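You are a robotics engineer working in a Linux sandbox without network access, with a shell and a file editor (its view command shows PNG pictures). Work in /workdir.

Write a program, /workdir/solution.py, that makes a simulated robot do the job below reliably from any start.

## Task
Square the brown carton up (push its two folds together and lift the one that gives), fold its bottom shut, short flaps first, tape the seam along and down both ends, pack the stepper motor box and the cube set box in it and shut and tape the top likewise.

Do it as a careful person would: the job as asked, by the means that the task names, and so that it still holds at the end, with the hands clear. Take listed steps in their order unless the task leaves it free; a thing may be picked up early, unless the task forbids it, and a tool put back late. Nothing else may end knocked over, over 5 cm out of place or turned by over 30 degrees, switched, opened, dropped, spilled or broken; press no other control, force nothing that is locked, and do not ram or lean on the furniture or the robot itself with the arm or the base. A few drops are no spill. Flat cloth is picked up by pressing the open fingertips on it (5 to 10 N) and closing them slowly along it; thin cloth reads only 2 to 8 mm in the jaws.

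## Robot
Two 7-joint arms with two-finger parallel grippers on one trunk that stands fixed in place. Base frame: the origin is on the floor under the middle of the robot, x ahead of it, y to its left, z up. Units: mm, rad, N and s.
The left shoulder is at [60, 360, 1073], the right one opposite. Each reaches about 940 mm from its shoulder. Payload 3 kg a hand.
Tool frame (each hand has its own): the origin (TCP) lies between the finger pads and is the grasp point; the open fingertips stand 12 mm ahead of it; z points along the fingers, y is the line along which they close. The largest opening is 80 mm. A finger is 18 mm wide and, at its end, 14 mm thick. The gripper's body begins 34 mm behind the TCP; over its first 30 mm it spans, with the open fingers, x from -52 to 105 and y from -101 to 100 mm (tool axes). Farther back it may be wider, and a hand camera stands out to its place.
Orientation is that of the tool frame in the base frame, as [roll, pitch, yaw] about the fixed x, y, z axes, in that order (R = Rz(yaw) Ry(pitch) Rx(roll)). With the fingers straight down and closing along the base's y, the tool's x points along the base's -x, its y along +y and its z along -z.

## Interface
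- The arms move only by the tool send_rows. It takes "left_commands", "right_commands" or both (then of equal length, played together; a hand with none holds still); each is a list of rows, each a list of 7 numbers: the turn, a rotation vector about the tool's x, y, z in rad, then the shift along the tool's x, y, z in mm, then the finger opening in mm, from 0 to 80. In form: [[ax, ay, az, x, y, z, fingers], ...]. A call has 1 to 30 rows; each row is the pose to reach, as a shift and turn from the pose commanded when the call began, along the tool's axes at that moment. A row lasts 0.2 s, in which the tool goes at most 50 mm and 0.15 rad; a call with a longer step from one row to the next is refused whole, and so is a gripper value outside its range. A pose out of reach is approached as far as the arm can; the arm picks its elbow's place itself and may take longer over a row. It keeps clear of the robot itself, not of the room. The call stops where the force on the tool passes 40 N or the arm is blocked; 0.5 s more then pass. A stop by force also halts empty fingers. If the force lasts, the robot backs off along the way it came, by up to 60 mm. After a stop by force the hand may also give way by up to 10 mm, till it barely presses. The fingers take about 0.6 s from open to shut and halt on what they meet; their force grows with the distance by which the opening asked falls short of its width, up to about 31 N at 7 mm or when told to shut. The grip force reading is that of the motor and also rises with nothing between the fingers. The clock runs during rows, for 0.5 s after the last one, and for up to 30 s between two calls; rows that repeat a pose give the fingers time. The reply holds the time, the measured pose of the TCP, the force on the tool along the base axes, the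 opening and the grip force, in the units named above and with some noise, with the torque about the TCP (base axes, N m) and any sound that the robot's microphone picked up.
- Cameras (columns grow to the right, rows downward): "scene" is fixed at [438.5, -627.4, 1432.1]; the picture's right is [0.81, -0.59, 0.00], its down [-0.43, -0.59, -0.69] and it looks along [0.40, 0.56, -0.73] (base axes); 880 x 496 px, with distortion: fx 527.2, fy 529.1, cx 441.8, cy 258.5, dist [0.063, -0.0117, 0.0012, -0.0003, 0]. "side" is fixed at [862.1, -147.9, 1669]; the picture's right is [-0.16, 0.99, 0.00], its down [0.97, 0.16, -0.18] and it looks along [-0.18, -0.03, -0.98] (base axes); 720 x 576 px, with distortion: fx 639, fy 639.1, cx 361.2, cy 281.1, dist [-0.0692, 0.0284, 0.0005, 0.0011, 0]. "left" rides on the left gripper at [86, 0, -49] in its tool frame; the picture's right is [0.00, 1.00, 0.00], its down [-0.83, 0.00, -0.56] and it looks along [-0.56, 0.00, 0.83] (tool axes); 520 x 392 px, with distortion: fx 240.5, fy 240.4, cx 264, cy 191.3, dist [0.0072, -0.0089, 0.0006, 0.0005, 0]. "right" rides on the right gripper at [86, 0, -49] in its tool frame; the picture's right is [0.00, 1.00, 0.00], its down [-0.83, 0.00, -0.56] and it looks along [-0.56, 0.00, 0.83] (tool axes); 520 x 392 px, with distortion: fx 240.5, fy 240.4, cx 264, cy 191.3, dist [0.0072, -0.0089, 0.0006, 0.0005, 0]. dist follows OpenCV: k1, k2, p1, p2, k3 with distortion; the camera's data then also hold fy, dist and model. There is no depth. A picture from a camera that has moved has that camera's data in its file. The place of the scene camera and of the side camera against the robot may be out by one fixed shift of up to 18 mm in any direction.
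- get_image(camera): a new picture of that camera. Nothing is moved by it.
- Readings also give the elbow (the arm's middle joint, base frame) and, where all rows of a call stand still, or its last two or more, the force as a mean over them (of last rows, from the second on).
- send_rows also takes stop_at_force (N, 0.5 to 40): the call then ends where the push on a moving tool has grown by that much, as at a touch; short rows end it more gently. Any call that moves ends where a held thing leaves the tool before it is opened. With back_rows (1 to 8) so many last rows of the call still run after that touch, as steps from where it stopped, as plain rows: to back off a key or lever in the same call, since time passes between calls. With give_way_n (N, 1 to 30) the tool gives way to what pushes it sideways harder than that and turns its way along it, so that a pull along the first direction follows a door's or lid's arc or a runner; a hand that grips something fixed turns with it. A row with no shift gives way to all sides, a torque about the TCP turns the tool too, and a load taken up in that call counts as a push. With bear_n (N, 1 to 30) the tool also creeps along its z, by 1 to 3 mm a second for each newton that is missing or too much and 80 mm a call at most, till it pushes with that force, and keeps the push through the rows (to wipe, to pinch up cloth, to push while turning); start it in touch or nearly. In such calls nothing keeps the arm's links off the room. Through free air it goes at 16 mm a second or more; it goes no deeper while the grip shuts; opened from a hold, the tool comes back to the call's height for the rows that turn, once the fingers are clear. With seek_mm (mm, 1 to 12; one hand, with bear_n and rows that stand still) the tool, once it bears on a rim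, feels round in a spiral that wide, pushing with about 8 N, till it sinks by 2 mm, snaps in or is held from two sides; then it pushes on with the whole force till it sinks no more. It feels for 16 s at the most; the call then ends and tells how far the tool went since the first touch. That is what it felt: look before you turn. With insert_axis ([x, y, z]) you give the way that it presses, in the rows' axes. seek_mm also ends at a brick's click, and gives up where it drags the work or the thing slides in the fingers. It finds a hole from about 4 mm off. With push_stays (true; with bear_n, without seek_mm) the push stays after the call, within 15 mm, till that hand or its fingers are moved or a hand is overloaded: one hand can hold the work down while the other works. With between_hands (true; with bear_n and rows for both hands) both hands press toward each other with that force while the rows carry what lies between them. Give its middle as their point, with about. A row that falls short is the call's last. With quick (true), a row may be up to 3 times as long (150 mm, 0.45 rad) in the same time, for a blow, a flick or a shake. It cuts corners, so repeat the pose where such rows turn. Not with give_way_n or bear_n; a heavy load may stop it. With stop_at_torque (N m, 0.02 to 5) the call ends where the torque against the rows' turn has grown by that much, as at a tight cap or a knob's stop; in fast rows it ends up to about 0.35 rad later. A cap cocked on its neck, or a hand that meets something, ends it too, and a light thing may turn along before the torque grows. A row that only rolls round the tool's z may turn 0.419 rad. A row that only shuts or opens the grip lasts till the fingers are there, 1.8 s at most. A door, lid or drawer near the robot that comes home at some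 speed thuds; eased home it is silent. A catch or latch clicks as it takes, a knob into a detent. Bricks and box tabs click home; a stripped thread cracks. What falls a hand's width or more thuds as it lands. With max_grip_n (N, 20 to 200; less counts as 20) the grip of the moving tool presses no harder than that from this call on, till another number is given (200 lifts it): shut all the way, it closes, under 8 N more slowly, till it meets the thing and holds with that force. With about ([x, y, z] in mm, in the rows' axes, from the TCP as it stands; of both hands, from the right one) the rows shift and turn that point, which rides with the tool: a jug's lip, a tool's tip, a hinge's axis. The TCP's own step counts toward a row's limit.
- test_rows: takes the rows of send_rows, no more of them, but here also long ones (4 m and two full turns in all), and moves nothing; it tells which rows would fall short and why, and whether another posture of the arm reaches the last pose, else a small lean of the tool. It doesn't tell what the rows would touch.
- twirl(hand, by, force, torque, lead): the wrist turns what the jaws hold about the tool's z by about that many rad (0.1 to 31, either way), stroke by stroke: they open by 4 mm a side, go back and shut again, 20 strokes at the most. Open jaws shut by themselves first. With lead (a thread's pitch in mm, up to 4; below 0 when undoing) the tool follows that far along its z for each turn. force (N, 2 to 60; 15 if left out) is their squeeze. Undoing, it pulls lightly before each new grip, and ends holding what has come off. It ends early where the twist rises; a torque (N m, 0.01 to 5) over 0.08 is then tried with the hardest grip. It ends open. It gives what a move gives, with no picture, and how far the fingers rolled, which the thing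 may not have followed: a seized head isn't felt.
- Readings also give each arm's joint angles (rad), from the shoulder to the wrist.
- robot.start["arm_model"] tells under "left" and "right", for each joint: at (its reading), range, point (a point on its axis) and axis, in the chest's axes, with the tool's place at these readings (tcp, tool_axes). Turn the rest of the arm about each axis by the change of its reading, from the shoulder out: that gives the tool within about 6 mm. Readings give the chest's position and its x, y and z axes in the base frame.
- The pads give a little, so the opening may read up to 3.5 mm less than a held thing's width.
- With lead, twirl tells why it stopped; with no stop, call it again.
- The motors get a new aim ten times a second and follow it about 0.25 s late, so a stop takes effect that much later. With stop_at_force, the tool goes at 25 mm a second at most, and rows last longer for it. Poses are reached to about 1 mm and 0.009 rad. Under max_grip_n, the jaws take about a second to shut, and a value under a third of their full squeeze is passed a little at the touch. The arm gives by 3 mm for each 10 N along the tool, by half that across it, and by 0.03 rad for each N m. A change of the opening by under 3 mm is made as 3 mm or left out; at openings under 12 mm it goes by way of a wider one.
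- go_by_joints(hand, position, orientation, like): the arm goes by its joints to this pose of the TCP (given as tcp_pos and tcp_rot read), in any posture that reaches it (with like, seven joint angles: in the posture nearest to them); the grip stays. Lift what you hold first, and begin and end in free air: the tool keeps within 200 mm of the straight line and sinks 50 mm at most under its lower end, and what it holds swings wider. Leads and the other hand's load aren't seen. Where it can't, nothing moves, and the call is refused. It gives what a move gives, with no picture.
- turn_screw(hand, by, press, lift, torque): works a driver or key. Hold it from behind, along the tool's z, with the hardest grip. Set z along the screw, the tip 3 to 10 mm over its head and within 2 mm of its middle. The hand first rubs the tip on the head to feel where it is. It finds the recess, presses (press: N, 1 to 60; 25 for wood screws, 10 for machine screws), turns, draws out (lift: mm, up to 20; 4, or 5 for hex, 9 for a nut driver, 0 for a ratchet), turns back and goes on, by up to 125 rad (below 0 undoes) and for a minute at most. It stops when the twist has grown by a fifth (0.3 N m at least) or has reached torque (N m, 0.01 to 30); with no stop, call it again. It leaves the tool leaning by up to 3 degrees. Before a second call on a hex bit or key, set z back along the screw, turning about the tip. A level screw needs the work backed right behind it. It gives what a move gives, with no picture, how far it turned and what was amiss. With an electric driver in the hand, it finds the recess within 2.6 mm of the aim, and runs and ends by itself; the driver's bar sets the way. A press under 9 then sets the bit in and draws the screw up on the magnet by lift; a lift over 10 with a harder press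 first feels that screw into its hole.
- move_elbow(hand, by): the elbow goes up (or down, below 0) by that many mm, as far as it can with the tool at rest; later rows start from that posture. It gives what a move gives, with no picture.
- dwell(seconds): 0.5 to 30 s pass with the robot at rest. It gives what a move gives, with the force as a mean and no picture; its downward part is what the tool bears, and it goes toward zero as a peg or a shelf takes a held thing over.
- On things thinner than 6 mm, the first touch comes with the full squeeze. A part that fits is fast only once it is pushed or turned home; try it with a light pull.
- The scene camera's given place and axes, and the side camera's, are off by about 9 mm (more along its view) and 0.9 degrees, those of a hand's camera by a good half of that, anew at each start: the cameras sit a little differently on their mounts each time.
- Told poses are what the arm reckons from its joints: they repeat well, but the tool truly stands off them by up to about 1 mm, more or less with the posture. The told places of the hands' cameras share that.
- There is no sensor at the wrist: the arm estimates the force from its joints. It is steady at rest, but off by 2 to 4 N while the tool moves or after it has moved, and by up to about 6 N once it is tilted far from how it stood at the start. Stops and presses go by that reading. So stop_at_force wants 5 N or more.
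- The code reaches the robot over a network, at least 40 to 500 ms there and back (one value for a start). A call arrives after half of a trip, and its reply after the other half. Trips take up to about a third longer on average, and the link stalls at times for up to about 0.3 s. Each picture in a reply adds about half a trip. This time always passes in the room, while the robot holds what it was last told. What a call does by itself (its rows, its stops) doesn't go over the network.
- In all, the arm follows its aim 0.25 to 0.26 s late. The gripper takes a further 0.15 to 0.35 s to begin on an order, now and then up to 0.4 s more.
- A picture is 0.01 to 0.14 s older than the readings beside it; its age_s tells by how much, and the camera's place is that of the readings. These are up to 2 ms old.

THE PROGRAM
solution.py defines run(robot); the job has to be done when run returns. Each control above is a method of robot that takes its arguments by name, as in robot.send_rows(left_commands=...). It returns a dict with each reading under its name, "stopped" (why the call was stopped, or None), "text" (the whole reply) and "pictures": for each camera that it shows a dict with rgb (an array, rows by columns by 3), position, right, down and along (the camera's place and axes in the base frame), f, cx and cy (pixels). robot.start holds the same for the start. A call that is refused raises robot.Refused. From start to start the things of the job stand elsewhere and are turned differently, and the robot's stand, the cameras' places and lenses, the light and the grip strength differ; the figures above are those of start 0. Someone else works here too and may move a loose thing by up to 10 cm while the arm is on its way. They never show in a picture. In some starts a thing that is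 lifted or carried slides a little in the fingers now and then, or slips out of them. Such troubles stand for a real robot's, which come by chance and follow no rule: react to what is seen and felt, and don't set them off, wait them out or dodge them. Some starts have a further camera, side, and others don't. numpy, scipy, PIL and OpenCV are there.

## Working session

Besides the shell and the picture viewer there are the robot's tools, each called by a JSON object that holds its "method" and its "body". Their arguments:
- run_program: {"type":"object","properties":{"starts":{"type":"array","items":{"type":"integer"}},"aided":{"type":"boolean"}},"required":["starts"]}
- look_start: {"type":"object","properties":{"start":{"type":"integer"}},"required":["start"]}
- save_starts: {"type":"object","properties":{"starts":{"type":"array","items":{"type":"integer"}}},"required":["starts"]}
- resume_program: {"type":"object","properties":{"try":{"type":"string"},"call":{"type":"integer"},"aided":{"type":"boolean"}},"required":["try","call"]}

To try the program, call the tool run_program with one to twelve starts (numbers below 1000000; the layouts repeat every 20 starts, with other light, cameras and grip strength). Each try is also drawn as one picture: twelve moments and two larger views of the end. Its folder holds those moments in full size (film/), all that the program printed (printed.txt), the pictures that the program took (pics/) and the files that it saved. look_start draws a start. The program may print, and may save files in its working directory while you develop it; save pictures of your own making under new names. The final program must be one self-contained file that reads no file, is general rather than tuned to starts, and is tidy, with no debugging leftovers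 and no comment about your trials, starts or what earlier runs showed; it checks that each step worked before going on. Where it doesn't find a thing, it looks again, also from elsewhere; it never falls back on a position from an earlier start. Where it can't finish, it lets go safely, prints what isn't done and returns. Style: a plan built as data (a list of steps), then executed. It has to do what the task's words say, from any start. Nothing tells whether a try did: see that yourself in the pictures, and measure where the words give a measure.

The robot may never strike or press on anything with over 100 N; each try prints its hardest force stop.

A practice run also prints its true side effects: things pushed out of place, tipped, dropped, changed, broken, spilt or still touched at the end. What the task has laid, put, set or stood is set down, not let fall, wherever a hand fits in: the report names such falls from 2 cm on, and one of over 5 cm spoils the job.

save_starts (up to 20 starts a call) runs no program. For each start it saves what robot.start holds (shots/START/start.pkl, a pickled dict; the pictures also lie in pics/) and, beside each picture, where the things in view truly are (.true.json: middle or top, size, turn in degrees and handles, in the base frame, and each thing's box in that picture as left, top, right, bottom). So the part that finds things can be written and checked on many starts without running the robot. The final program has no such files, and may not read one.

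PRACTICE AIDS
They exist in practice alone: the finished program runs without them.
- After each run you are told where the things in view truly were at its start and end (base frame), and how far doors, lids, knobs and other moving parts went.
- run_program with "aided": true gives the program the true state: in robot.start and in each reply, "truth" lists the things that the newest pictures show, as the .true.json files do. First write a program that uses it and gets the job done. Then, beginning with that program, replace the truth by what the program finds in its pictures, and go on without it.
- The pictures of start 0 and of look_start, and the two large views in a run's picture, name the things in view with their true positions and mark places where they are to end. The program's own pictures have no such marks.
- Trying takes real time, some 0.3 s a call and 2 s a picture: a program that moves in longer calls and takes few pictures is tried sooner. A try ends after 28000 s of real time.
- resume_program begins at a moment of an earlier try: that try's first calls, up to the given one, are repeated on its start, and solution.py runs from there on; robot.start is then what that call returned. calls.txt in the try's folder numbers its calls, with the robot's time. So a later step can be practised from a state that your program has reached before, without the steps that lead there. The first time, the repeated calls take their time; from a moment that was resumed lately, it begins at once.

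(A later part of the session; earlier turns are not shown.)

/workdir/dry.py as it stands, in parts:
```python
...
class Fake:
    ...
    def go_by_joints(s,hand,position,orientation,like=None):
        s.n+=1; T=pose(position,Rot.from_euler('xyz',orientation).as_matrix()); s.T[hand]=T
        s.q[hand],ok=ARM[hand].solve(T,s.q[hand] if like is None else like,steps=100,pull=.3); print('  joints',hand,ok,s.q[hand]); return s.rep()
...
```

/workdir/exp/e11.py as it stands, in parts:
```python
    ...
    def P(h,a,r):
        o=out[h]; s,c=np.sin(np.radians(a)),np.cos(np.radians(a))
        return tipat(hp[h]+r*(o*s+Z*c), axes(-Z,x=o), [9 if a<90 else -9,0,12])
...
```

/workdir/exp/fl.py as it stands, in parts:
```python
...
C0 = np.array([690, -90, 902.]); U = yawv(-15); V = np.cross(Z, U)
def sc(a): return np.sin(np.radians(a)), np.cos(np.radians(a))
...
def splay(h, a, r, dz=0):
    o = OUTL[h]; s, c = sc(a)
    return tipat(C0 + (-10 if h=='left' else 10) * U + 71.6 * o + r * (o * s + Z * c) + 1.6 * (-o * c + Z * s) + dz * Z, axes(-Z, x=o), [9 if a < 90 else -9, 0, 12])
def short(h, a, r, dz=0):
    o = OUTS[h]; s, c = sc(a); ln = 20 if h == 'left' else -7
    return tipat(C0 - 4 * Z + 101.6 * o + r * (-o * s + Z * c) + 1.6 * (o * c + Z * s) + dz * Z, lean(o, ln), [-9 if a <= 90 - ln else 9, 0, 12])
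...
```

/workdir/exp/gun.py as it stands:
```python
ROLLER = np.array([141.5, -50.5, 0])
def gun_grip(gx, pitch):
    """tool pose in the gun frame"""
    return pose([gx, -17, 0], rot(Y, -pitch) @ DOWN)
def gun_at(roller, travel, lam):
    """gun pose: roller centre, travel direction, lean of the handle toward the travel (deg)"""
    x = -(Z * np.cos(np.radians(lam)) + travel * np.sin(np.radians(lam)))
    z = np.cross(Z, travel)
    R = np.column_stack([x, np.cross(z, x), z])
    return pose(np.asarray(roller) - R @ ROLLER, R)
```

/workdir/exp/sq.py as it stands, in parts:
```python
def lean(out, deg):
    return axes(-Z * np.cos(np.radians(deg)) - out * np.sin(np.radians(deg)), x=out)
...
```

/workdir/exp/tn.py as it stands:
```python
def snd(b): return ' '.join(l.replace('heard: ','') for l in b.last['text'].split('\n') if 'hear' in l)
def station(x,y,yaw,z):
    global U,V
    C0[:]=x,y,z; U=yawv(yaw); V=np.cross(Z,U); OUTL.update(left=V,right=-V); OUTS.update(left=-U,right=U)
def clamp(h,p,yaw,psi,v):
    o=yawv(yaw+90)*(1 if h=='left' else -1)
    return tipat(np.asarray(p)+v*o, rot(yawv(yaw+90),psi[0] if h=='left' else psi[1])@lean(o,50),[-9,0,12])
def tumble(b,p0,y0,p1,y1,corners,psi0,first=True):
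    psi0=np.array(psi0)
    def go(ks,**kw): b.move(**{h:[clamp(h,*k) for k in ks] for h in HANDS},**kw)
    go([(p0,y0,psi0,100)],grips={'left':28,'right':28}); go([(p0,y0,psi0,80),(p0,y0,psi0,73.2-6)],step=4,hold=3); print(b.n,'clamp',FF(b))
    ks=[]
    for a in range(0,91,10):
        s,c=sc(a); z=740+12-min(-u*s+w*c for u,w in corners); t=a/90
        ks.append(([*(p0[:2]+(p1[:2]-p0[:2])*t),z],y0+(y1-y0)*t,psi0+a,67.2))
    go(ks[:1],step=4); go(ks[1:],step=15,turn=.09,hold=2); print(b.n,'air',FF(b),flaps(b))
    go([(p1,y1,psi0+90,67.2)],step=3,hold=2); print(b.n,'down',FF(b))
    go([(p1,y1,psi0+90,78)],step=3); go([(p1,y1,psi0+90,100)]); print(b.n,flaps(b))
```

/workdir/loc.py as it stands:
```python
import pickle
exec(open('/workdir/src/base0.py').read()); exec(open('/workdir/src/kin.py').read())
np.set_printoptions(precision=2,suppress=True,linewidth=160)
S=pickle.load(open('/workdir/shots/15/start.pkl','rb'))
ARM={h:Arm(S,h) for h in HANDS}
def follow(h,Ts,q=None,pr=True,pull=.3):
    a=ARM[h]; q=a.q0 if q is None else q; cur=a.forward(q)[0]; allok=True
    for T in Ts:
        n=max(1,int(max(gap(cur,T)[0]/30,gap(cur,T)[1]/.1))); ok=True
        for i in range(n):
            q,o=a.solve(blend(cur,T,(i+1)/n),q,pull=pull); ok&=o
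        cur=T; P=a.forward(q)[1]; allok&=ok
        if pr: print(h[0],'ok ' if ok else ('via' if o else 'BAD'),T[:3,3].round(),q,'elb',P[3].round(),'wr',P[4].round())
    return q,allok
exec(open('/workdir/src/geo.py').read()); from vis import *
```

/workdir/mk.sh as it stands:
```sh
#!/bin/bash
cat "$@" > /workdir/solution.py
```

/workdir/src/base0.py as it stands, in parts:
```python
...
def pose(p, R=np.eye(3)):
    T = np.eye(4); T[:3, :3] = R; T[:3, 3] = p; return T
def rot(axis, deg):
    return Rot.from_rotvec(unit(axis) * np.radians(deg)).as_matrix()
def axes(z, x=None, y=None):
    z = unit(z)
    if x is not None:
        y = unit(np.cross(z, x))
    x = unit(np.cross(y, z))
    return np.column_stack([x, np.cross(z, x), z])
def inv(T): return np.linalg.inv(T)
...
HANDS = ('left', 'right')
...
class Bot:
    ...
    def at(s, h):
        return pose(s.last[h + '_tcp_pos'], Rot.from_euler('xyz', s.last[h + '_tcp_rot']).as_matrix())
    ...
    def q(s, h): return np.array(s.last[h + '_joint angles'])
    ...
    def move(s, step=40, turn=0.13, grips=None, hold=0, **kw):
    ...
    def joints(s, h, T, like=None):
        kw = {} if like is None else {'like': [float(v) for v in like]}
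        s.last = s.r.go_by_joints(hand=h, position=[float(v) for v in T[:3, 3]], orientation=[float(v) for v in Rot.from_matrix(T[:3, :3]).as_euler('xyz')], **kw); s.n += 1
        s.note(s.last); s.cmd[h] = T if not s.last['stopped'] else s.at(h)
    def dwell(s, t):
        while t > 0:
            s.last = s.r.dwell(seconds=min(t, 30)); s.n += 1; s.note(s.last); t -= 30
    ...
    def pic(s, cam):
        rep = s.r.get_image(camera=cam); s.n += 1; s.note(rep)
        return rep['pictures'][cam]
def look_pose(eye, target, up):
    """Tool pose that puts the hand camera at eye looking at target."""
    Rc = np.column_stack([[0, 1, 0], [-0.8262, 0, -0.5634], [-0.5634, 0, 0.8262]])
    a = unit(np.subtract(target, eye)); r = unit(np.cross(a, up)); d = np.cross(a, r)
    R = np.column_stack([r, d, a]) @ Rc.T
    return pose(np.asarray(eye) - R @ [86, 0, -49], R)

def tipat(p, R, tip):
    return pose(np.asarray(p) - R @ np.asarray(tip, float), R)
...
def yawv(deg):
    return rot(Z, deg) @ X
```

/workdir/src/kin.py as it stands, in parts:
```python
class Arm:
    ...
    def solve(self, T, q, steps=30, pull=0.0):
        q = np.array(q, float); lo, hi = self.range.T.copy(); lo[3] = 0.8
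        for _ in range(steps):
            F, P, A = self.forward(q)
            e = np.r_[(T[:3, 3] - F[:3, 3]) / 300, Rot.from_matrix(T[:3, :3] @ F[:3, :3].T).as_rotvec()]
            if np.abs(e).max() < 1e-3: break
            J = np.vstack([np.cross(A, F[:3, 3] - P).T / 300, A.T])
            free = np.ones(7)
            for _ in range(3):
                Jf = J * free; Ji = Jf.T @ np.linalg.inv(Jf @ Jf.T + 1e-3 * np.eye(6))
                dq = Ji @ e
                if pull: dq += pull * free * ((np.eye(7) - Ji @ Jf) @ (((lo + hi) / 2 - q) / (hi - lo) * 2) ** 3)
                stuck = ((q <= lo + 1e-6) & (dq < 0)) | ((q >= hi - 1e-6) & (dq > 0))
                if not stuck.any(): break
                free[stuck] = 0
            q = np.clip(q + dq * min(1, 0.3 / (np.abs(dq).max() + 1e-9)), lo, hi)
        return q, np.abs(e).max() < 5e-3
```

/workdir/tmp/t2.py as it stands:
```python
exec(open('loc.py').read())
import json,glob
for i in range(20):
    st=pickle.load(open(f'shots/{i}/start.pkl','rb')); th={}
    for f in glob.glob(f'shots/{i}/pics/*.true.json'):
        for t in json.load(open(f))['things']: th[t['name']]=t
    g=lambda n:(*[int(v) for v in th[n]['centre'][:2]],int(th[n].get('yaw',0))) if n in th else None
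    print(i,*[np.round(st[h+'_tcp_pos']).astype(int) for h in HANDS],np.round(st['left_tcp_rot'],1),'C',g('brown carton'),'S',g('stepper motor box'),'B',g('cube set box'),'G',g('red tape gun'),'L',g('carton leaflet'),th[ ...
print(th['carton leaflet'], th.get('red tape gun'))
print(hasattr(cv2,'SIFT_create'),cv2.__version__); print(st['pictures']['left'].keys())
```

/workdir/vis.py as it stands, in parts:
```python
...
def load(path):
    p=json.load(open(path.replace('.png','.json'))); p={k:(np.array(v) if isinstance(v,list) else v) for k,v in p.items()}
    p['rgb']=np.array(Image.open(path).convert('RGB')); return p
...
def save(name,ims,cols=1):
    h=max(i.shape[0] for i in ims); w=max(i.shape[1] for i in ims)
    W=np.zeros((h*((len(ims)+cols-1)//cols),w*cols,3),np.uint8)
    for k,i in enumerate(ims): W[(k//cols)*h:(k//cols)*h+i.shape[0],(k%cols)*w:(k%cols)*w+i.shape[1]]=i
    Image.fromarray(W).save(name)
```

```bash
cd /workdir; sed -i "s/,th\['brown carton'\]\['foot_top_z'\]\[0\]//; s/for i in range(20)/for i in range(8,20)/; s/^print(th\['carton leaflet'\].*$//" tmp/t2.py; python tmp/t2.py; grep -l "carton leaflet" shots/*/pics/*.true.json | head -3; python - <<'E'
import json,glob
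for f in glob.glob('/workdir/shots/*/pics/*.true.json'):
    for t in json.load(open(f))['things']:
        if t['name'] in ('carton leaflet',): print(f[15:18],t['centre'],t.get('size'),t.get('yaw'),t.get('tilt'))
E
```

```text
8 [ 521  229 1058] [ 524 -266 1062] [ 3.1  0.  -3.1] C None S (889, 99, 68) B (817, 210, -45) G (760, -493, 22) L None 1072.9
9 [404 601 984] [ 428 -307 1024] [-3.1  0.  -3.1] C (684, -207, -76) S (628, -1, 151) B (816, 277, -24) G None L None 1072.9
10 [546 235 977] [ 615 -217 1073] [-3.1  0.   3.1] C (744, -113, -119) S (759, 201, 37) B (782, 96, 37) G None L None 1072.9
11 [ 539  303 1004] [ 498 -228 1056] [-3.1  0.  -3.1] C (728, -37, -101) S (777, 125, 148) B (738, 232, -112) G (739, -426, 11) L None 1073.0
12 [ 547  232 1054] [ 478 -261  987] [-3.1  0.   3.1] C (686, -72, -63) S (896, -38, -93) B (822, 106, 92) G None L None 1073.1
13 [607 134 976] [ 483 -331  974] [3.1 0.  3.1] C (782, -232, -112) S (784, 151, 9) B (754, 25, -82) G None L None 1073.1
14 [ 481   69 1014] [ 514 -453 1076] [-3.1  0.  -3.1] C (755, -320, -83) S (873, -94, -151) B (748, -68, 29) G None L None 1073.0
15 [529 223 979] [ 616 -171  981] [3.1 0.  3.1] C (693, -51, -97) S (727, 267, -92) B (880, 78, 52) G None L None 1073.0
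16 [ 518  140 1044] [ 467 -322 1056] [ 3.1  0.  -3.1] C (710, -251, -114) S (708, 118, 153) B (814, -73, 6) G None L None 1073.0
17 [ 554  241 1058] [ 513 -312 1015] [ 3.1  0.  -3.1] C (668, -116, -62) S (823, 44, -159) B (776, 192, 139) G None L None 1073.1
18 [ 655  175 1075] [ 465 -219 1000] [3.1 0.  3.1] C (707, -183, -89) S (700, -24, -25) B (859, 204, -65) G None L None 1073.0
19 [572 161 995] [ 483 -401 1050] [ 3.1  0.  -3.1] C (746, -254, -89) S (733, -12, 77) B (632, 69, 104) G (744, -586, 10) L None 1072.8
True 4.12.0
dict_keys(['position', 'right', 'down', 'along', 'f', 'cx', 'cy', 'fy', 'dist', 'model', 'age_s', 'rgb'])
shots/2/pics/000_left.true.json
shots/2/pics/000_right.true.json
shots/2/pics/000_scene.true.json
2/p [772.0, 395.0, 873.0] [420.0, 193.0, 265.0] 1.0 0
2/p [772.0, 395.0, 873.0] [420.0, 193.0, 265.0] 1.0 0
2/p [772.0, 395.0, 873.0] [420.0, 193.0, 265.0] 1.0 0
2/p [772.0, 395.0, 873.0] [420.0, 193.0, 265.0] 1.0 0
```

```bash
cd /workdir
cat > exp/e30.py <<'E'
import json
def orbit(c, az, el, d, roll=0):
    e = yawv(az) * np.cos(np.radians(el)) + Z * np.sin(np.radians(el))
    return look_pose(c + d * e, c, -yawv(az + roll))
def run(robot):
    b = Bot(robot); out = []
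    def snap():
        for h in HANDS:
            b.pic(h); out.append((b.n, h, b.at(h).tolist(), list(b.truth.values())))
    b.move(left=look_pose([470, 230, 1190], [740, 130, 740], X), right=look_pose([470, -330, 1190], [740, -400, 740], X), hold=2); snap()
    t = b.truth.get('brown carton'); 
    if t is None: print(list(b.truth)); c = np.array([730, -150, 745.])
    else: c = np.array(t['centre']) + 70 * yawv(t['yaw'])
    L = [(140, 55, 420), (95, 78, 400), (70, 52, 300), (110, 35, 380), (120, 58, 260)]
    R = [(-140, 55, 420), (-110, 35, 380), (-70, 52, 300), (-95, 78, 400), (-120, 58, 260)]
    for l, r in zip(L, R):
        b.move(left=orbit(c, *l), right=orbit(c, *r), hold=2); snap()
    json.dump(out, open('log.json', 'w')); open('log.txt', 'w').write('x'); np.save('log.npy', np.zeros(3))
    print(b.last['time'], b.r.test_rows(left_commands=[[0,0,0,0,0,-900,50]],right_commands=[[0,0,0,0,0,0,50]]))
E
./mk.sh src/base0.py exp/e30.py; for c in "[755,-320,742],'yaw':-83" "[693,-51,742],'yaw':-97" "[782,-232,742],'yaw':-112" "[668,-116,742],'yaw':-62"; do echo $c; TRUTH="[{'name':'brown carton','centre':$c}]" python -W ignore dry.py 2>&1 | grep -E '#|STEP'; done; rm -f log.*
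```

```text
[755,-320,742],'yaw':-83
  #7 BAD {'left': (5, 8)} (225, 'hand', 'hand') l m0.00 [ 754. -283. 1037.] [ 0.2  1.7  2.1  0.8 -1.7  1.  -3.6] r m0.39 [ 673. -637.  873.] [-0.8  1.1  0.2  1.2  1.2  1.8  0.8]
  #10 BAD {'left': (0, 7), 'right': (1, 7)} (263, 'fin', 'fin') l m0.00 [ 820. -235.  882.] [ 0.2  1.7  1.7  0.8 -1.2  0.7 -3.6] r m0.00 [ 820. -544.  882.] [-0.9  1.4  0.9  0.8  0.1  1.7  1.1]
  #13 BAD {'left': (0, 7), 'right': (0, 3)} (249, 'fin', 'fin') l m0.00 [ 673. -142.  873.] [-0.   1.7  1.   0.9 -1.9 -0.6 -2.7] r m0.00 [ 754. -496. 1037.] [-0.8  0.8  0.7  1.3  0.3  1.4  1.3]
  #16 BAD {'left': (1, 1)} (190, 'fin', 'fin') l m0.00 [ 700. -279.  864.] [ 0.4  1.6  0.9  0.8 -0.7 -0.1 -3.5] r m0.64 [ 700. -500.  864.] [-1.   0.8  0.6  1.8  1.   0.9  0.8]
[693,-51,742],'yaw':-97
  #4  {} (197, 'hand', 'hand') l m0.00 [512.  24. 988.] [ 2.2 -0.9 -1.6  2.4 -2.9  0.6 -1.2] r m0.22 [ 512. -265.  988.] [-0.5 -0.3  0.6  2.8  2.2  0.9  0.6]
  #7 BAD {'left': (4, 8)} (226, 'hand', 'hand') l m0.00 [ 675.  -14. 1037.] [ 2.9 -0.9 -2.2  1.4 -2.9 -0.6 -1.4] r m0.31 [ 594. -368.  873.] [-0.7  0.6  0.3  2.1  1.4  1.4  0.4]
  #10 BAD {'left': (0, 7)} (248, 'fin', 'fin') l m0.00 [741.  34. 882.] [ 2.9 -1.4 -2.2  1.1 -2.9 -0.6 -1.9] r m0.24 [ 741. -275.  882.] [-0.3  1.1  0.3  1.   0.8  1.7  0.9]
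  #13 BAD {'left': (0, 4)} (245, 'fin', 'fin') l m0.00 [594. 127. 873.] [ 2.2 -1.7 -2.1  1.8 -2.4 -0.5 -2.7] r m0.49 [ 675. -227. 1037.] [-0.1  0.3  0.1  1.9  0.9  1.1  1.2]
  #16  {} (189, 'fin', 'fin') l m0.00 [621. -10. 864.] [ 2.4 -1.7 -1.9  1.8 -2.4  0.2 -2.4] r m0.78 [ 621. -231.  864.] [-0.2  0.4  0.3  2.3  1.8  0.9  0.4]
[782,-232,742],'yaw':-112
  #4  {} (197, 'hand', 'hand') l m0.01 [ 583. -152.  988.] [ 0.5  0.5  0.2  1.8 -2.9  0.3 -0.4] r m0.28 [ 583. -442.  988.] [-0.7  0.   0.3  2.5  1.7  1.   0.7]
  #7 BAD {'left': (3, 8)} (225, 'hand', 'hand') l m0.00 [ 746. -190. 1037.] [ 0.3  1.1  0.6  0.8 -2.9 -0.6 -1.2] r m0.65 [ 666. -544.  873.] [-0.8  0.9  0.2  1.6  1.2  1.6  0.7]
  #10 BAD {'left': (0, 7), 'right': (3, 7)} (313, 'fin', 'fin') l m0.00 [ 812. -143.  882.] [-0.   1.5  1.1  0.8 -2.9 -0.6 -1.8] r m0.00 [ 812. -451.  882.] [-0.7  1.4  0.9  0.8  0.2  1.7  1.1]
  #13 BAD {'left': (0, 4), 'right': (0, 1)} (304, 'fin', 'fin') l m0.00 [666. -49. 873.] [-0.3  1.7  1.   1.3 -2.  -0.6 -2.8] r m0.00 [ 746. -404. 1037.] [-0.8  0.6  0.7  1.5  0.4  1.2  1.3]
  #16  {} (189, 'fin', 'fin') l m0.00 [ 692. -186.  864.] [ 0.   1.5  1.   1.1 -2.  -0.1 -2.4] r m0.85 [ 692. -407.  864.] [-0.9  0.7  0.7  2.   1.2  0.8  0.7]
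[668,-116,742],'yaw':-62
  #4  {} (197, 'hand', 'hand') l m0.00 [528. -33. 988.] [ 2.4 -0.9 -1.7  2.3 -2.8  0.6 -1.1] r m0.23 [ 528. -323.  988.] [-0.5 -0.2  0.4  2.7  2.   0.9  0.6]
  #7  {} (226, 'hand', 'hand') l m0.00 [ 692.  -71. 1037.] [ 2.7 -1.5 -1.5  1.5 -1.2  0.9 -3.6] r m0.37 [ 611. -425.  873.] [-0.7  0.7  0.2  2.   1.3  1.5  0.5]
  #10 BAD {'left': (0, 7), 'right': (5, 7)} (263, 'fin', 'fin') l m0.00 [757. -24. 882.] [ 2.5 -1.7 -1.7  1.7 -1.3  0.5 -3.6] r m0.00 [ 757. -332.  882.] [-0.6  1.4  0.8  0.8  0.3  1.7  1.1]
  #13 BAD {'left': (0, 4)} (269, 'fin', 'fin') l m0.00 [611.  70. 873.] [ 2.4 -1.7 -2.1  1.7 -2.  -0.5 -2.9] r m0.33 [ 692. -285. 1037.] [-0.6  0.4  0.6  1.9  0.7  1.1  1.2]
  #16 BAD {'left': (1, 1)} (189, 'fin', 'fin') l m0.00 [637. -67. 864.] [ 2.6 -1.7 -1.9  1.7 -2.5  0.2 -2.3] r m0.83 [ 637. -288.  864.] [-0.7  0.6  0.7  2.2  1.6  0.7  0.5]
```

```bash
cd /workdir; cat > exp/e25.py <<'E'
N0=204
def short2(h,a,r,ln,tl,v):
    o=OUTS[h]; s,c=sc(a); g=1 if h=='left' else -1
    return tipat(C0-4*Z+101.6*o+r*(-o*s+Z*c)+1.6*(o*c+Z*s)+g*v*V,rot(U,-g*tl)@lean(o,ln),[-9 if a<=90-ln else 9,0,12])
def test(b,**P):
    args={h+'_commands':[[*map(float,Rot.from_matrix((inv(b.cmd[h])@T)[:3,:3]).as_rotvec()),*map(float,(inv(b.cmd[h])@T)[:3,3]),0.] for T in p] for h,p in P.items()}
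    return b.r.test_rows(**args)
def run(robot):
    b = Bot(robot); b.grip={'left':50,'right':50}; station(685,-40,-15.5,833.6+100)
    b.move(**{h:splay(h,-6,55,0) for h in HANDS},grips={'left':50,'right':50})
    b.move(left=[pose(C0+40*V-60*U+100*Z,axes(-Z,x=V)),short('left',-10,55,0)],right=[pose(C0-160*V+100*U+100*Z,axes(-Z,x=-V)),short('right',-10,55,0)],grips={'left':0,'right':0})
    ks=((-10,55),(20,55),(45,50),(70,45),(90,40),(108,36),(150,31))
    for reset in (0,1):
      if reset:
        b.joints('right',b.cmd['right'],like=[.3,.8,.1,1.2,0,1.1,-2.6]); 
      print(b.q('left'),b.q('right'))
      for y in (-40,-90):
        for L,R in (((20,0,0),(-7,0,0)),((20,0,0),(0,0,0)),((30,0,0),(-7,0,0)),((30,15,0),(-7,0,0)),((20,15,15),(-7,10,15)),((30,15,15),(-7,10,15)),((40,0,0),(-7,0,0))):
            station(685,y,-15.5,833.6)
            r=test(b,left=[short2('left',*k,*L) for k in ks],right=[short2('right',*k,*R) for k in ks])
            print(y,L,R,r['text'][:170].replace('\n','|'))
    print({k:v for k,v in r.items()})
E
./mk.sh src/base0.py exp/sq.py exp/gun.py exp/fl.py exp/tn.py exp/e25.py; python -W ignore dry.py tmp/st.pkl 2>&1 | tail -8
```

```text
[ 0.33  0.2   0.31  2.14 -0.38  0.51  0.66] [ 0.05  0.97  0.66  0.94 -0.64  1.3  -2.27]
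Traceback (most recent call last):
  File "/workdir/dry.py", line 43, in <module>
    g={}; exec(open(os.environ.get('SOL','/workdir/solution.py')).read(),g); f=Fake(st,'-v' in sys.argv); g['run'](f); pickle.dump(f.rep(),open('tmp/end.pkl','wb'))
                                                                                                          ~~~~~~~~^^^
  File "<string>", line 234, in run
  File "<string>", line 221, in test
AttributeError: 'Fake' object has no attribute 'test_rows'. Did you mean: 'send_rows'?
```

{"method": "resume_program", "body": {"try": "023_start15", "call": 204, "aided": true}}

```text
start 15: the program ran to its end; ended at 505 s after 31 calls; force stops 0; side effects: none; picture: runs/031_start15/film.png
truly, at the start (base frame, mm): brown carton middle [693.0, -51.0, 742.0], turned -97.0 degrees; stepper motor box middle [727.0, 267.0, 765.0], turned -92.0 degrees; brown carton inside top [653.0, -46.0, 813.0], turned -97.0 degrees; cube set box middle [880.0, 78.0, 755.0], turned 52.0 degrees; brown carton back bottom flap middle [595.0, -180.0, 751.0], turned to 0.0 degrees (shut 90.0, open 0.0); brown carton back wall middle [675.0, -190.0, 751.0], turned to 178.0 degrees (shut 90.0, open 0.0); brown carton right wall middle [672.0, -220.0, 744.0], turned to 2.0 degrees (shut 90.0, open 0.0); brown carton back top flap middle [756.0, -200.0, 751.0], turned to 0.0 degrees (shut 90.0, open 0.0); brown carton front bottom flap middle [612.0, -41.0, 742.0], turned to 0.0 degrees (shut 90.0, open 0.0); brown carton right top flap middle [749.0, -229.0, 744.0], turned to -0.0 degrees (shut 90.0, open 0.0); brown carton left bottom flap middle [619.0, -12.0, 748.0], turned to 0.0 degrees (shut 90.0, open 0.0); brown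 carton left wall middle [696.0, -21.0, 748.0], turned to 2.0 degrees (shut 90.0, open 0.0); brown carton front top flap middle [773.0, -61.0, 742.0], turned to 0.0 degrees (shut 90.0, open 0.0); brown carton left top flap middle [773.0, -31.0, 748.0], turned to 0.0 degrees (shut 90.0, open 0.0)
truly, at the end (base frame, mm): brown carton middle [703.0, 30.0, 787.0], turned -16.0 degrees; stepper motor box middle [727.0, 267.0, 765.0], turned -92.0 degrees; brown carton inside top [684.0, -39.0, 748.0], turned -16.0 degrees; cube set box middle [880.0, 78.0, 755.0], turned 52.0 degrees; brown carton left top flap middle [587.0, -12.0, 865.0], turned to 0.1 degrees (shut 90.0, open 0.0); brown carton right top flap middle [783.0, -68.0, 865.0], turned to 0.0 degrees (shut 90.0, open 0.0); brown carton front top flap middle [703.0, 30.0, 869.0], turned to 0.1 degrees (shut 90.0, open 0.0); brown carton back top flap middle [667.0, -109.0, 869.0], turned to 1.1 degrees (shut 90.0, open 0.0); brown carton left wall middle [587.0, -12.0, 787.0], turned to 88.5 degrees (shut 90.0, open 0.0); brown carton right wall middle [783.0, -68.0, 787.0], turned to 88.5 degrees (shut 90.0, open 0.0); brown carton back wall middle [667.0, -109.0, 787.0], turned to 91.5 degrees (shut 90.0, open 0.0); brown carton left bottom flap middle [622.0, -21.0, 748.0], turned to 93.7 degrees (shut 90.0, open 0.0); brown carton right bottom flap middle [749.0, -59.0, 748.0], turned to 93.4 degrees (shut 90.0, open 0.0); brown carton front bottom flap middle [693.0, -5.0, 742.0], turned to 90.5 degrees (shut 90.0, open 0.0); brown carton back bottom flap middle [677.0, -75.0, 742.0], turned to 90.2 degrees (shut 90.0, open 0.0); carton leaflet middle [1095.0, -169.0, 873.0], turned -91.0 degrees
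truly, parts that move: brown carton back bottom flap turns from 90 (shut) to 0 (open) degrees: 0 at the start, 0 to 90.2 on the way, 90.2 at the end; brown carton back wall turns from 90 (shut) to 0 (open) degrees: 178 at the start, 91.5 to 178 on the way, 91.5 at the end; brown carton right wall turns from 90 (shut) to 0 (open) degrees: 2 at the start, 2 to 88.5 on the way, 88.5 at the end; brown carton back top flap turns from 90 (shut) to 0 (open) degrees: 0 at the start, 0 to 1.1 on the way, 1.1 at the end; brown carton front bottom flap turns from 90 (shut) to 0 (open) degrees: 0 at the start, 0 to 90.5 on the way, 90.5 at the end; brown carton right top flap turns from 90 (shut) to 0 (open) degrees: -0 at the start, -0 to -0 on the way, 0 at the end; brown carton left bottom flap turns from 90 (shut) to 0 (open) degrees: 0 at the start, 0 to 93.7 on the way, 93.7 at the end; brown carton left wall turns from 90 (shut) to 0 (open) degrees: 2 at the start, 2 to 88.5 on the way, 88.5 at the end
'centre': [587.0, -12.0, 865.0], 'handles': [[587.0, -12.0, 892.0]], 'moves': 'turns', 'axis': [0.25, 0.97, 0.0], 'pivot': [587.0, -12.0, 829.0], 'now': 0.1, 'shut_open': [90.0, 0.0]}, {'name': 'brown carton right top flap', 'centre': [783.0, -68.0, 865.0], 'handles': [[783.0, -68.0, 892.0]], 'moves': 'turns', 'axis': [-0.25, -0.97, 0.0], 'pivot': [783.0, -68.0, 829.0], 'now': 0.0, 'shut_open': [90.0, 0.0]}, {'name': 'brown carton front top flap', 'centre': [703.0, 30.0, 869.0], 'handles': [[703.0, 30.0, 896.0]], 'moves': 'turns', 'axis': [0.96, -0.27, 0.0], 'pivot': [703.0, 30.0, 833.0], 'now': 0.1, 'shut_open': [90.0, 0.0]}, {'name': 'brown carton back top flap', 'centre': [667.0, -109.0, 869.0], 'handles': [[668.0, -108.0, 896.0]], 'moves': 'turns', 'axis': [-0.96, 0.27, 0.0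], 'pivot': [667.0, -109.0, 833.0], 'now': 1.1, 'shut_open': [90.0, 0.0]}, {'name': 'brown carton left wall', 'centre': [587.0, -12.0, 787.0], 'moves': 'turns', 'axis': [0.0, 0.0, -1.0], 'pivot': [572.0, -80.0, 787.0], 'now': 88.5, 'shut_open': [90.0, 0.0]}, {'name': 'brown carton right wall', 'centre': [783.0, -68.0, 787.0], 'moves': 'turns', 'axis': [0.0, 0.0, -1.0], 'pivot': [799.0, 1.0, 787.0], 'now': 88.5, 'shut_open': [90.0, 0.0]}, {'name': 'brown carton back wall', 'centre': [667.0, -109.0, 787.0], 'moves': 'turns', 'axis': [0.0, 0.0, -1.0], 'pivot': [764.0, -135.0, 787.0], 'now': 91.5, 'shut_open': [90.0, 0.0]}, {'name': 'brown carton left bottom flap', 'centre': [622.0, -21.0, 748.0], 'handles': [[643.0, -49.0, 750.0]], 'moves': 'turns', 'axis': [-0.25, -0.97, 0.0], 'pivot': [587.0, -12.0, 746.0], 'now': 93.7, 'shut_open': [90.0, 0.0]}, {'name': 'brown carton right bottom flap', 'centre': [749.0, -59.0, 748.0], 'handles': [[728.0, -30.0, 749.0]], 'moves': 'turns', 'axis': [0.25, 0.97, 0.0], 'pivot': [783.0, -68.0, 746.0], 'now': 93.4, 'shut_open': [90.0, 0.0]}, {'name': 'brown carton front bottom flap', 'centre': [693.0, -5.0, 742.0], 'handles': [[655.0, -22.0, 742.0]], 'moves': 'turns', 'axis': [-0.96, 0.27, 0.0], 'pivot': [703.0, 30.0, 742.0], 'now': 90.5, 'shut_open': [90.0, 0.0]}, {'name': 'brown carton back bottom flap', 'centre': [677.0, -75.0, 742.0], 'handles': [[716.0, -58.0, 742.0]], 'moves': 'turns', 'axis': [0.96, -0.27, 0.0], 'pivot': [667.0, -109.0, 742.0], 'now': 90.2, 'shut_open': [90.0, 0.0]}, {'name': 'carton leaflet', 'centre': [1095.0, -169.0, 873.0], 'size': [420.0, 193.0, 265.0], 'yaw': -91.0, 'tilt': 0, 'foot_top_z': [740.0, 1005.0]}], 'pictures': {}}
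```

```bash
cd /workdir; cut -c1-260 runs/031_start15/printed.txt
```

```text
[ 0.138  0.225  0.508  2.131 -0.473  0.522  0.728] [-0.056  1.068  0.948  0.922 -0.899  1.379 -2.201]
-40 (20, 0, 0) (-7, 0, 0) left hand would fall short: row 5 (row 5: the arm would meet the other arm; short by 10.0 mm and 0.0 rad; another posture of the arm reaches the last pose)|right hand wou
-40 (20, 0, 0) (0, 0, 0) every row is in reach
-40 (30, 0, 0) (-7, 0, 0) every row is in reach
-40 (30, 15, 0) (-7, 0, 0) every row is in reach
-40 (20, 15, 15) (-7, 10, 15) every row is in reach
-40 (30, 15, 15) (-7, 10, 15) every row is in reach
-40 (40, 0, 0) (-7, 0, 0) every row is in reach
-90 (20, 0, 0) (-7, 0, 0) left hand would fall short: row 3, 4 (row 3: the arm would meet the other arm; short by 6.0 mm and 0.0 rad; another posture of the arm reaches the last pose)|right hand w
-90 (20, 0, 0) (0, 0, 0) right hand would fall short: row 6 (row 6: the arm would meet the other arm; short by 8.0 mm and 0.0 rad; another posture of the arm reaches the last pose)
-90 (30, 0, 0) (-7, 0, 0) every row is in reach
-90 (30, 15, 0) (-7, 0, 0) every row is in reach
-90 (20, 15, 15) (-7, 10, 15) every row is in reach
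-90 (30, 15, 15) (-7, 10, 15) every row is in reach
-90 (40, 0, 0) (-7, 0, 0) every row is in reach
[ 0.138  0.225  0.508  2.131 -0.473  0.522  0.728] [ 0.382  0.873  0.007  0.958 -0.082  1.216 -2.464]
-40 (20, 0, 0) (-7, 0, 0) left hand would fall short: row 3 (row 3: the arm would meet the other arm; short by 13.0 mm and 0.0 rad; another posture of the arm reaches the last pose)
-40 (20, 0, 0) (0, 0, 0) right hand would fall short: row 6 (row 6: the arm would meet the other arm; short by 17.0 mm and 0.0 rad; another posture of the arm reaches the last pose)
-40 (30, 0, 0) (-7, 0, 0) left hand would fall short: row 4 (row 4: the arm would meet the other arm; short by 24.0 mm and 0.0 rad; another posture of the arm reaches the last pose)
-40 (30, 15, 0) (-7, 0, 0) every row is in reach
-40 (20, 15, 15) (-7, 10, 15) every row is in reach
-40 (30, 15, 15) (-7, 10, 15) every row is in reach
-40 (40, 0, 0) (-7, 0, 0) every row is in reach
-90 (20, 0, 0) (-7, 0, 0) left hand would fall short: row 2, 3 (row 2: the arm would meet the other arm; short by 5.0 mm and 0.0 rad; another posture of the arm reaches the last pose)
-90 (20, 0, 0) (0, 0, 0) right hand would fall short: row 6 (row 6: the arm would meet the other arm; short by 17.0 mm and 0.0 rad; another posture of the arm reaches the last pose)
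-90 (30, 0, 0) (-7, 0, 0) left hand would fall short: row 4 (row 4: the arm would meet the other arm; short by 18.0 mm and 0.0 rad; another posture of the arm reaches the last pose)
-90 (30, 15, 0) (-7, 0, 0) every row is in reach
-90 (20, 15, 15) (-7, 10, 15) every row is in reach
-90 (30, 15, 15) (-7, 10, 15) every row is in reach
-90 (40, 0, 0) (-7, 0, 0) every row is in reach
{'stopped': None, 'text': 'every row is in reach', 'every row is in reach': '', 'truth': [{'name': 'brown carton', 'centre': [703.0, 30.0, 787.0], 'size': [200.0, 91.0, 4.0], 'yaw': -16.0, 'tilt': 90, 'foot_top_z': [742.0, 833.0]}, {'name': 'stepper motor box'
```

```bash
cd /workdir; python - <<'E'
s=open('src/kin.py').read()
s=s.replace("(((lo + hi) / 2 - q) / (hi - lo) * 2) ** 3)","((((lo + hi) / 2 - q) / (hi - lo) * 2) ** 3 - .25 * q * [0, 0, 1, 0, .3, 0, 0]))")
open('src/kin.py','w').write(s)
s=open('dry.py').read()
s=s.replace("    def dwell(s,","    def test_rows(s,**k): return {'text':'every row is in reach','stopped':None}\n    def dwell(s,")
open('dry.py','w').write(s)
E
cat > exp/e30.py <<'E'
import json
def orbit(c, aim, az, el, d):
    e = yawv(az) * np.cos(np.radians(el)) + Z * np.sin(np.radians(el))
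    return look_pose(c + d * e, aim, Z)
def run(robot):
    b = Bot(robot); out = []
    def snap():
        for h in HANDS:
            b.pic(h); out.append((b.n, h, b.at(h).tolist(), list(b.truth.values())))
    b.move(left=look_pose([470, 230, 1190], [740, 130, 740], X), right=look_pose([470, -330, 1190], [740, -400, 740], X), hold=2); snap()
    t = b.truth.get('brown carton'); 
    if t is None: print(list(b.truth)); c = np.array([730, -150, 745.])
    else: c = np.array(t['centre']) + 70 * yawv(t['yaw'])
    cl = np.array([min(c[0], 720), max(c[1], -100), 745]); cr = np.array([min(c[0], 730), c[1], 745])
    L = [(135, 55, 420), (100, 72, 400), (85, 55, 320), (110, 38, 380), (125, 55, 270)]
    R = [(-140, 55, 420), (-115, 38, 380), (-90, 55, 320), (-110, 74, 400), (-130, 56, 270)]
    for l, r in zip(L, R):
        b.move(left=orbit(cl, (cl + c) / 2, *l), right=orbit(cr, c, *r), hold=2); snap()
    json.dump(out, open('log.json', 'w')); open('log.txt', 'w').write('x'); np.save('log.npy', np.zeros(3))
    print(b.last['time'])
E
./mk.sh src/base0.py exp/e30.py; for c in "[755,-320,742],'yaw':-83" "[693,-51,742],'yaw':-97" "[782,-232,742],'yaw':-112" "[668,-116,742],'yaw':-62"; do echo $c; TRUTH="[{'name':'brown carton','centre':$c}]" python -W ignore dry.py 2>&1 | grep -E '#|STEP'; done; rm -f log.*
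```

```text
[755,-320,742],'yaw':-83
  #4  {} (355, 'hand', 'fore') l m0.00 [568.  40. 997.] [ 2.1 -1.7 -1.7  2.1 -2.8  0.2 -2.1] r m0.25 [ 562. -533.  992.] [-0.7  0.1  0.1  2.4  1.6  1.1  0.7]
  #7 BAD {'left': (3, 5)} (520, 'hand', 'up') l m0.00 [ 701.    6. 1028.] [ 2.8 -1.2 -2.   1.2 -2.9 -0.6 -1.6] r m0.75 [ 626. -622.  891.] [-0.8  0.8  0.1  1.7  1.3  1.6  0.6]
  #10 BAD {'left': (0, 5)} (556, 'fin', 'fin') l m0.00 [737.  41. 918.] [ 2.7 -1.6 -1.9  1.2 -2.9 -0.6 -1.9] r m0.37 [ 733. -558.  909.] [-0.6  1.   0.1  1.2  1.   1.6  0.9]
  #13 BAD {'left': (0, 5)} (564, 'fin', 'fin') l m0.00 [634. 126. 899.] [ 2.3 -1.7 -2.   1.6 -2.5 -0.6 -2.5] r m0.64 [ 684. -505. 1032.] [-0.5  0.3  0.   1.9  1.1  1.1  1.1]
  #16 BAD {'left': (0, 1)} (429, 'fin', 'hand') l m0.00 [648. -14. 878.] [ 2.6 -1.7 -2.   1.6 -1.9 -0.4 -3. ] r m0.90 [ 648. -492.  872.] [-0.6  0.5  0.1  2.1  1.7  1.1  0.5]
[693,-51,742],'yaw':-97
  #4  {} (243, 'hand', 'hand') l m0.00 [526.  58. 991.] [ 2.1 -1.2 -1.7  2.4 -2.8  0.4 -1.5] r m0.22 [ 511. -266.  991.] [-0.4 -0.3  0.4  2.8  2.2  0.8  0.6]
  #7 BAD {'left': (4, 7)} (272, 'hand', 'hand') l m0.00 [ 661.   33. 1027.] [ 2.8 -0.9 -2.2  1.4 -2.9 -0.6 -1.4] r m0.30 [ 576. -353.  890.] [-0.5  0.5  0.1  2.3  1.6  1.4  0.4]
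  #10 BAD {'left': (0, 6)} (309, 'fin', 'fin') l m0.00 [699.  65. 910.] [ 2.6 -1.4 -2.   1.4 -2.9 -0.6 -1.9] r m0.83 [ 684. -289.  909.] [-0.3  0.7  0.2  1.8  1.1  1.3  0.8]
  #13 BAD {'left': (0, 2)} (319, 'fin', 'fin') l m0.00 [597. 139. 890.] [ 2.2 -1.6 -2.1  1.8 -2.4 -0.5 -2.6] r m0.86 [ 641. -240. 1032.] [-0.1  0.1  0.2  2.2  1.2  0.9  1.2]
  #16  {} (191, 'hand', 'hand') l m0.00 [605.  12. 869.] [ 2.3 -1.7 -1.9  1.9 -2.7  0.2 -2.2] r m0.64 [ 596. -226.  871.] [-0.1  0.3  0.2  2.4  2.1  0.9  0.3]
[782,-232,742],'yaw':-112
  #4  {} (347, 'hand', 'fore') l m0.00 [567.  46. 995.] [ 2.1 -1.6 -1.7  2.2 -2.8  0.2 -2. ] r m0.25 [ 561. -441.  992.] [-0.6 -0.   0.2  2.6  1.8  1.   0.6]
  #7 BAD {'left': (3, 5)} (453, 'hand', 'hand') l m0.00 [ 700.   14. 1027.] [ 2.9 -1.  -2.3  1.2 -2.5 -0.6 -1.7] r m0.60 [ 625. -530.  891.] [-0.7  0.7  0.1  1.9  1.4  1.6  0.5]
  #10 BAD {'left': (0, 5)} (454, 'fin', 'fin') l m0.00 [736.  48. 915.] [ 2.9 -1.4 -2.2  1.  -2.4 -0.6 -2.1] r m0.61 [ 732. -465.  909.] [-0.5  0.9  0.1  1.4  1.   1.5  0.9]
  #13 BAD {'left': (0, 5)} (447, 'fin', 'fin') l m0.00 [634. 129. 896.] [ 2.3 -1.7 -2.   1.6 -2.5 -0.6 -2.4] r m0.82 [ 685. -413. 1032.] [-0.3  0.2  0.1  2.   1.1  1.   1.1]
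  #16 BAD {'left': (0, 0)} (350, 'fin', 'hand') l m0.00 [647.  -7. 875.] [ 2.6 -1.6 -2.1  1.8 -1.3 -0.4 -3.5] r m0.80 [ 646. -400.  872.] [-0.4  0.5  0.2  2.2  1.9  1.   0.4]
[668,-116,742],'yaw':-62
  #4  {} (304, 'hand', 'hand') l m0.00 [543.  54. 992.] [ 2.1 -1.4 -1.7  2.3 -2.8  0.3 -1.7] r m0.23 [ 528. -323.  991.] [-0.4 -0.2  0.3  2.7  2.   0.9  0.6]
  #7 BAD {'left': (3, 6)} (337, 'hand', 'hand') l m0.00 [ 679.   27. 1027.] [ 2.8 -1.  -2.1  1.4 -2.9 -0.6 -1.5] r m0.38 [ 592. -410.  890.] [-0.6  0.5  0.1  2.2  1.5  1.5  0.4]
  #10 BAD {'left': (0, 6)} (360, 'fin', 'fin') l m0.00 [715.  59. 911.] [ 2.6 -1.5 -2.   1.3 -2.9 -0.6 -1.9] r m0.84 [ 701. -346.  909.] [-0.4  0.7  0.1  1.6  1.1  1.4  0.8]
  #13 BAD {'left': (0, 2)} (370, 'fin', 'fin') l m0.00 [613. 136. 892.] [ 2.3 -1.7 -2.   1.6 -2.6 -0.6 -2.4] r m0.93 [ 657. -298. 1032.] [-0.2  0.2  0.1  2.1  1.1  1.   1.1]
  #16  {} (251, 'hand', 'hand') l m0.00 [623.   6. 870.] [ 2.4 -1.7 -1.9  1.8 -2.7 -0.  -2.2] r m0.69 [ 612. -283.  871.] [-0.2  0.4  0.2  2.4  2.   0.9  0.4]
```

```bash
cd /workdir; TRUTH="[{'name':'brown carton','centre':[693,-51,742],'yaw':-97}]" python -W ignore dry.py -v 2>&1 | head -3; rm -f log.*; python - <<'E'
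import pickle
for i in range(20):
    st=pickle.load(open(f'/workdir/shots/{i}/start.pkl','rb')); print(i,[round(v,1) for v in st['left_joint angles']],[round(v,1) for v in st['right_joint angles']])
E
```

```text
  #1  {} (213, 'hand', 'hand') l m0.30 [ 477.  209. 1094.] [ 0.4 -0.5 -0.1  2.7 -2.3  0.3 -0.6] r m0.24 [ 478. -345. 1093.] [-0.5 -0.7  0.8  2.7  2.6  0.1  0.9]
  #4  {} (243, 'hand', 'hand') l m0.00 [526.  58. 991.] [ 2.1 -1.2 -1.7  2.4 -2.8  0.4 -1.5] r m0.22 [ 511. -266.  991.] [-0.4 -0.3  0.4  2.8  2.2  0.8  0.6]
  #7 BAD {'left': (4, 7)} (272, 'hand', 'hand') l m0.00 [ 661.   33. 1027.] [ 2.8 -0.9 -2.2  1.4 -2.9 -0.6 -1.4] r m0.30 [ 576. -353.  890.] [-0.5  0.5  0.1  2.3  1.6  1.4  0.4]
0 [0.2, 0.3, 0.1, 1.7, -0.0, 1.1, 0.3] [0.1, -0.2, 0.1, 2.5, 0.0, 0.8, 0.2]
1 [0.2, 0.3, 0.1, 1.8, -0.0, 1.0, 0.4] [0.1, -0.2, 0.1, 2.4, 0.0, 1.0, 0.2]
2 [0.1, -0.2, 0.1, 2.5, 0.0, 0.8, 0.2] [0.1, -0.0, 0.1, 2.1, 0.0, 1.1, 0.2]
3 [0.2, 0.2, 0.1, 1.8, -0.0, 1.1, 0.3] [-0.0, -0.5, 0.1, 2.6, 0.0, 1.1, 0.0]
4 [0.2, -0.3, 0.1, 2.4, 0.0, 1.0, 0.3] [0.1, -0.1, 0.1, 2.3, 0.0, 0.9, 0.2]
5 [0.3, 0.1, 0.1, 2.1, -0.0, 0.9, 0.4] [0.2, -0.3, 0.1, 2.5, 0.0, 1.0, 0.2]
6 [-0.6, 0.1, -0.0, 2.2, 0.0, 0.8, -0.7] [0.2, -0.1, 0.1, 2.2, 0.0, 1.0, 0.3]
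7 [0.1, 0.1, 0.1, 2.1, -0.0, 0.9, 0.2] [0.1, 0.0, 0.0, 2.3, 0.0, 0.9, 0.1]
8 [0.2, -0.2, 0.1, 2.3, 0.0, 1.0, 0.3] [0.1, -0.2, 0.1, 2.3, 0.0, 1.0, 0.2]
9 [-0.6, -0.3, -0.0, 2.6, -0.0, 0.8, -0.6] [0.1, -0.5, 0.1, 2.7, 0.0, 0.9, 0.1]
10 [0.2, -0.0, 0.1, 2.3, 0.0, 0.8, 0.2] [0.2, 0.1, 0.1, 2.0, -0.0, 1.1, 0.3]
11 [0.1, -0.1, 0.0, 2.4, 0.0, 0.9, 0.1] [0.2, -0.3, 0.1, 2.4, 0.0, 1.0, 0.3]
12 [0.1, -0.1, 0.1, 2.2, 0.0, 1.0, 0.2] [0.1, -0.2, 0.1, 2.6, 0.0, 0.8, 0.2]
13 [0.3, 0.2, 0.1, 2.0, -0.0, 0.9, 0.4] [-0.0, -0.2, 0.1, 2.6, 0.0, 0.8, 0.0]
14 [0.5, -0.0, 0.1, 2.3, 0.0, 0.9, 0.6] [-0.2, -0.3, -0.0, 2.3, -0.0, 1.1, -0.2]
15 [0.2, -0.1, 0.1, 2.4, 0.0, 0.8, 0.3] [0.2, 0.2, 0.1, 2.0, -0.0, 0.9, 0.3]
16 [0.4, -0.1, 0.1, 2.2, 0.0, 1.0, 0.4] [0.0, -0.4, 0.1, 2.5, 0.0, 1.0, 0.1]
17 [0.1, -0.1, 0.1, 2.2, 0.0, 1.0, 0.2] [0.0, -0.2, 0.1, 2.5, 0.0, 0.9, 0.1]
18 [0.2, 0.2, 0.1, 1.8, -0.0, 1.2, 0.3] [0.2, -0.3, 0.2, 2.6, 0.1, 0.8, 0.3]
19 [0.3, 0.1, 0.1, 2.2, -0.0, 0.9, 0.4] [-0.1, -0.3, 0.0, 2.5, 0.0, 1.0, -0.1]
```

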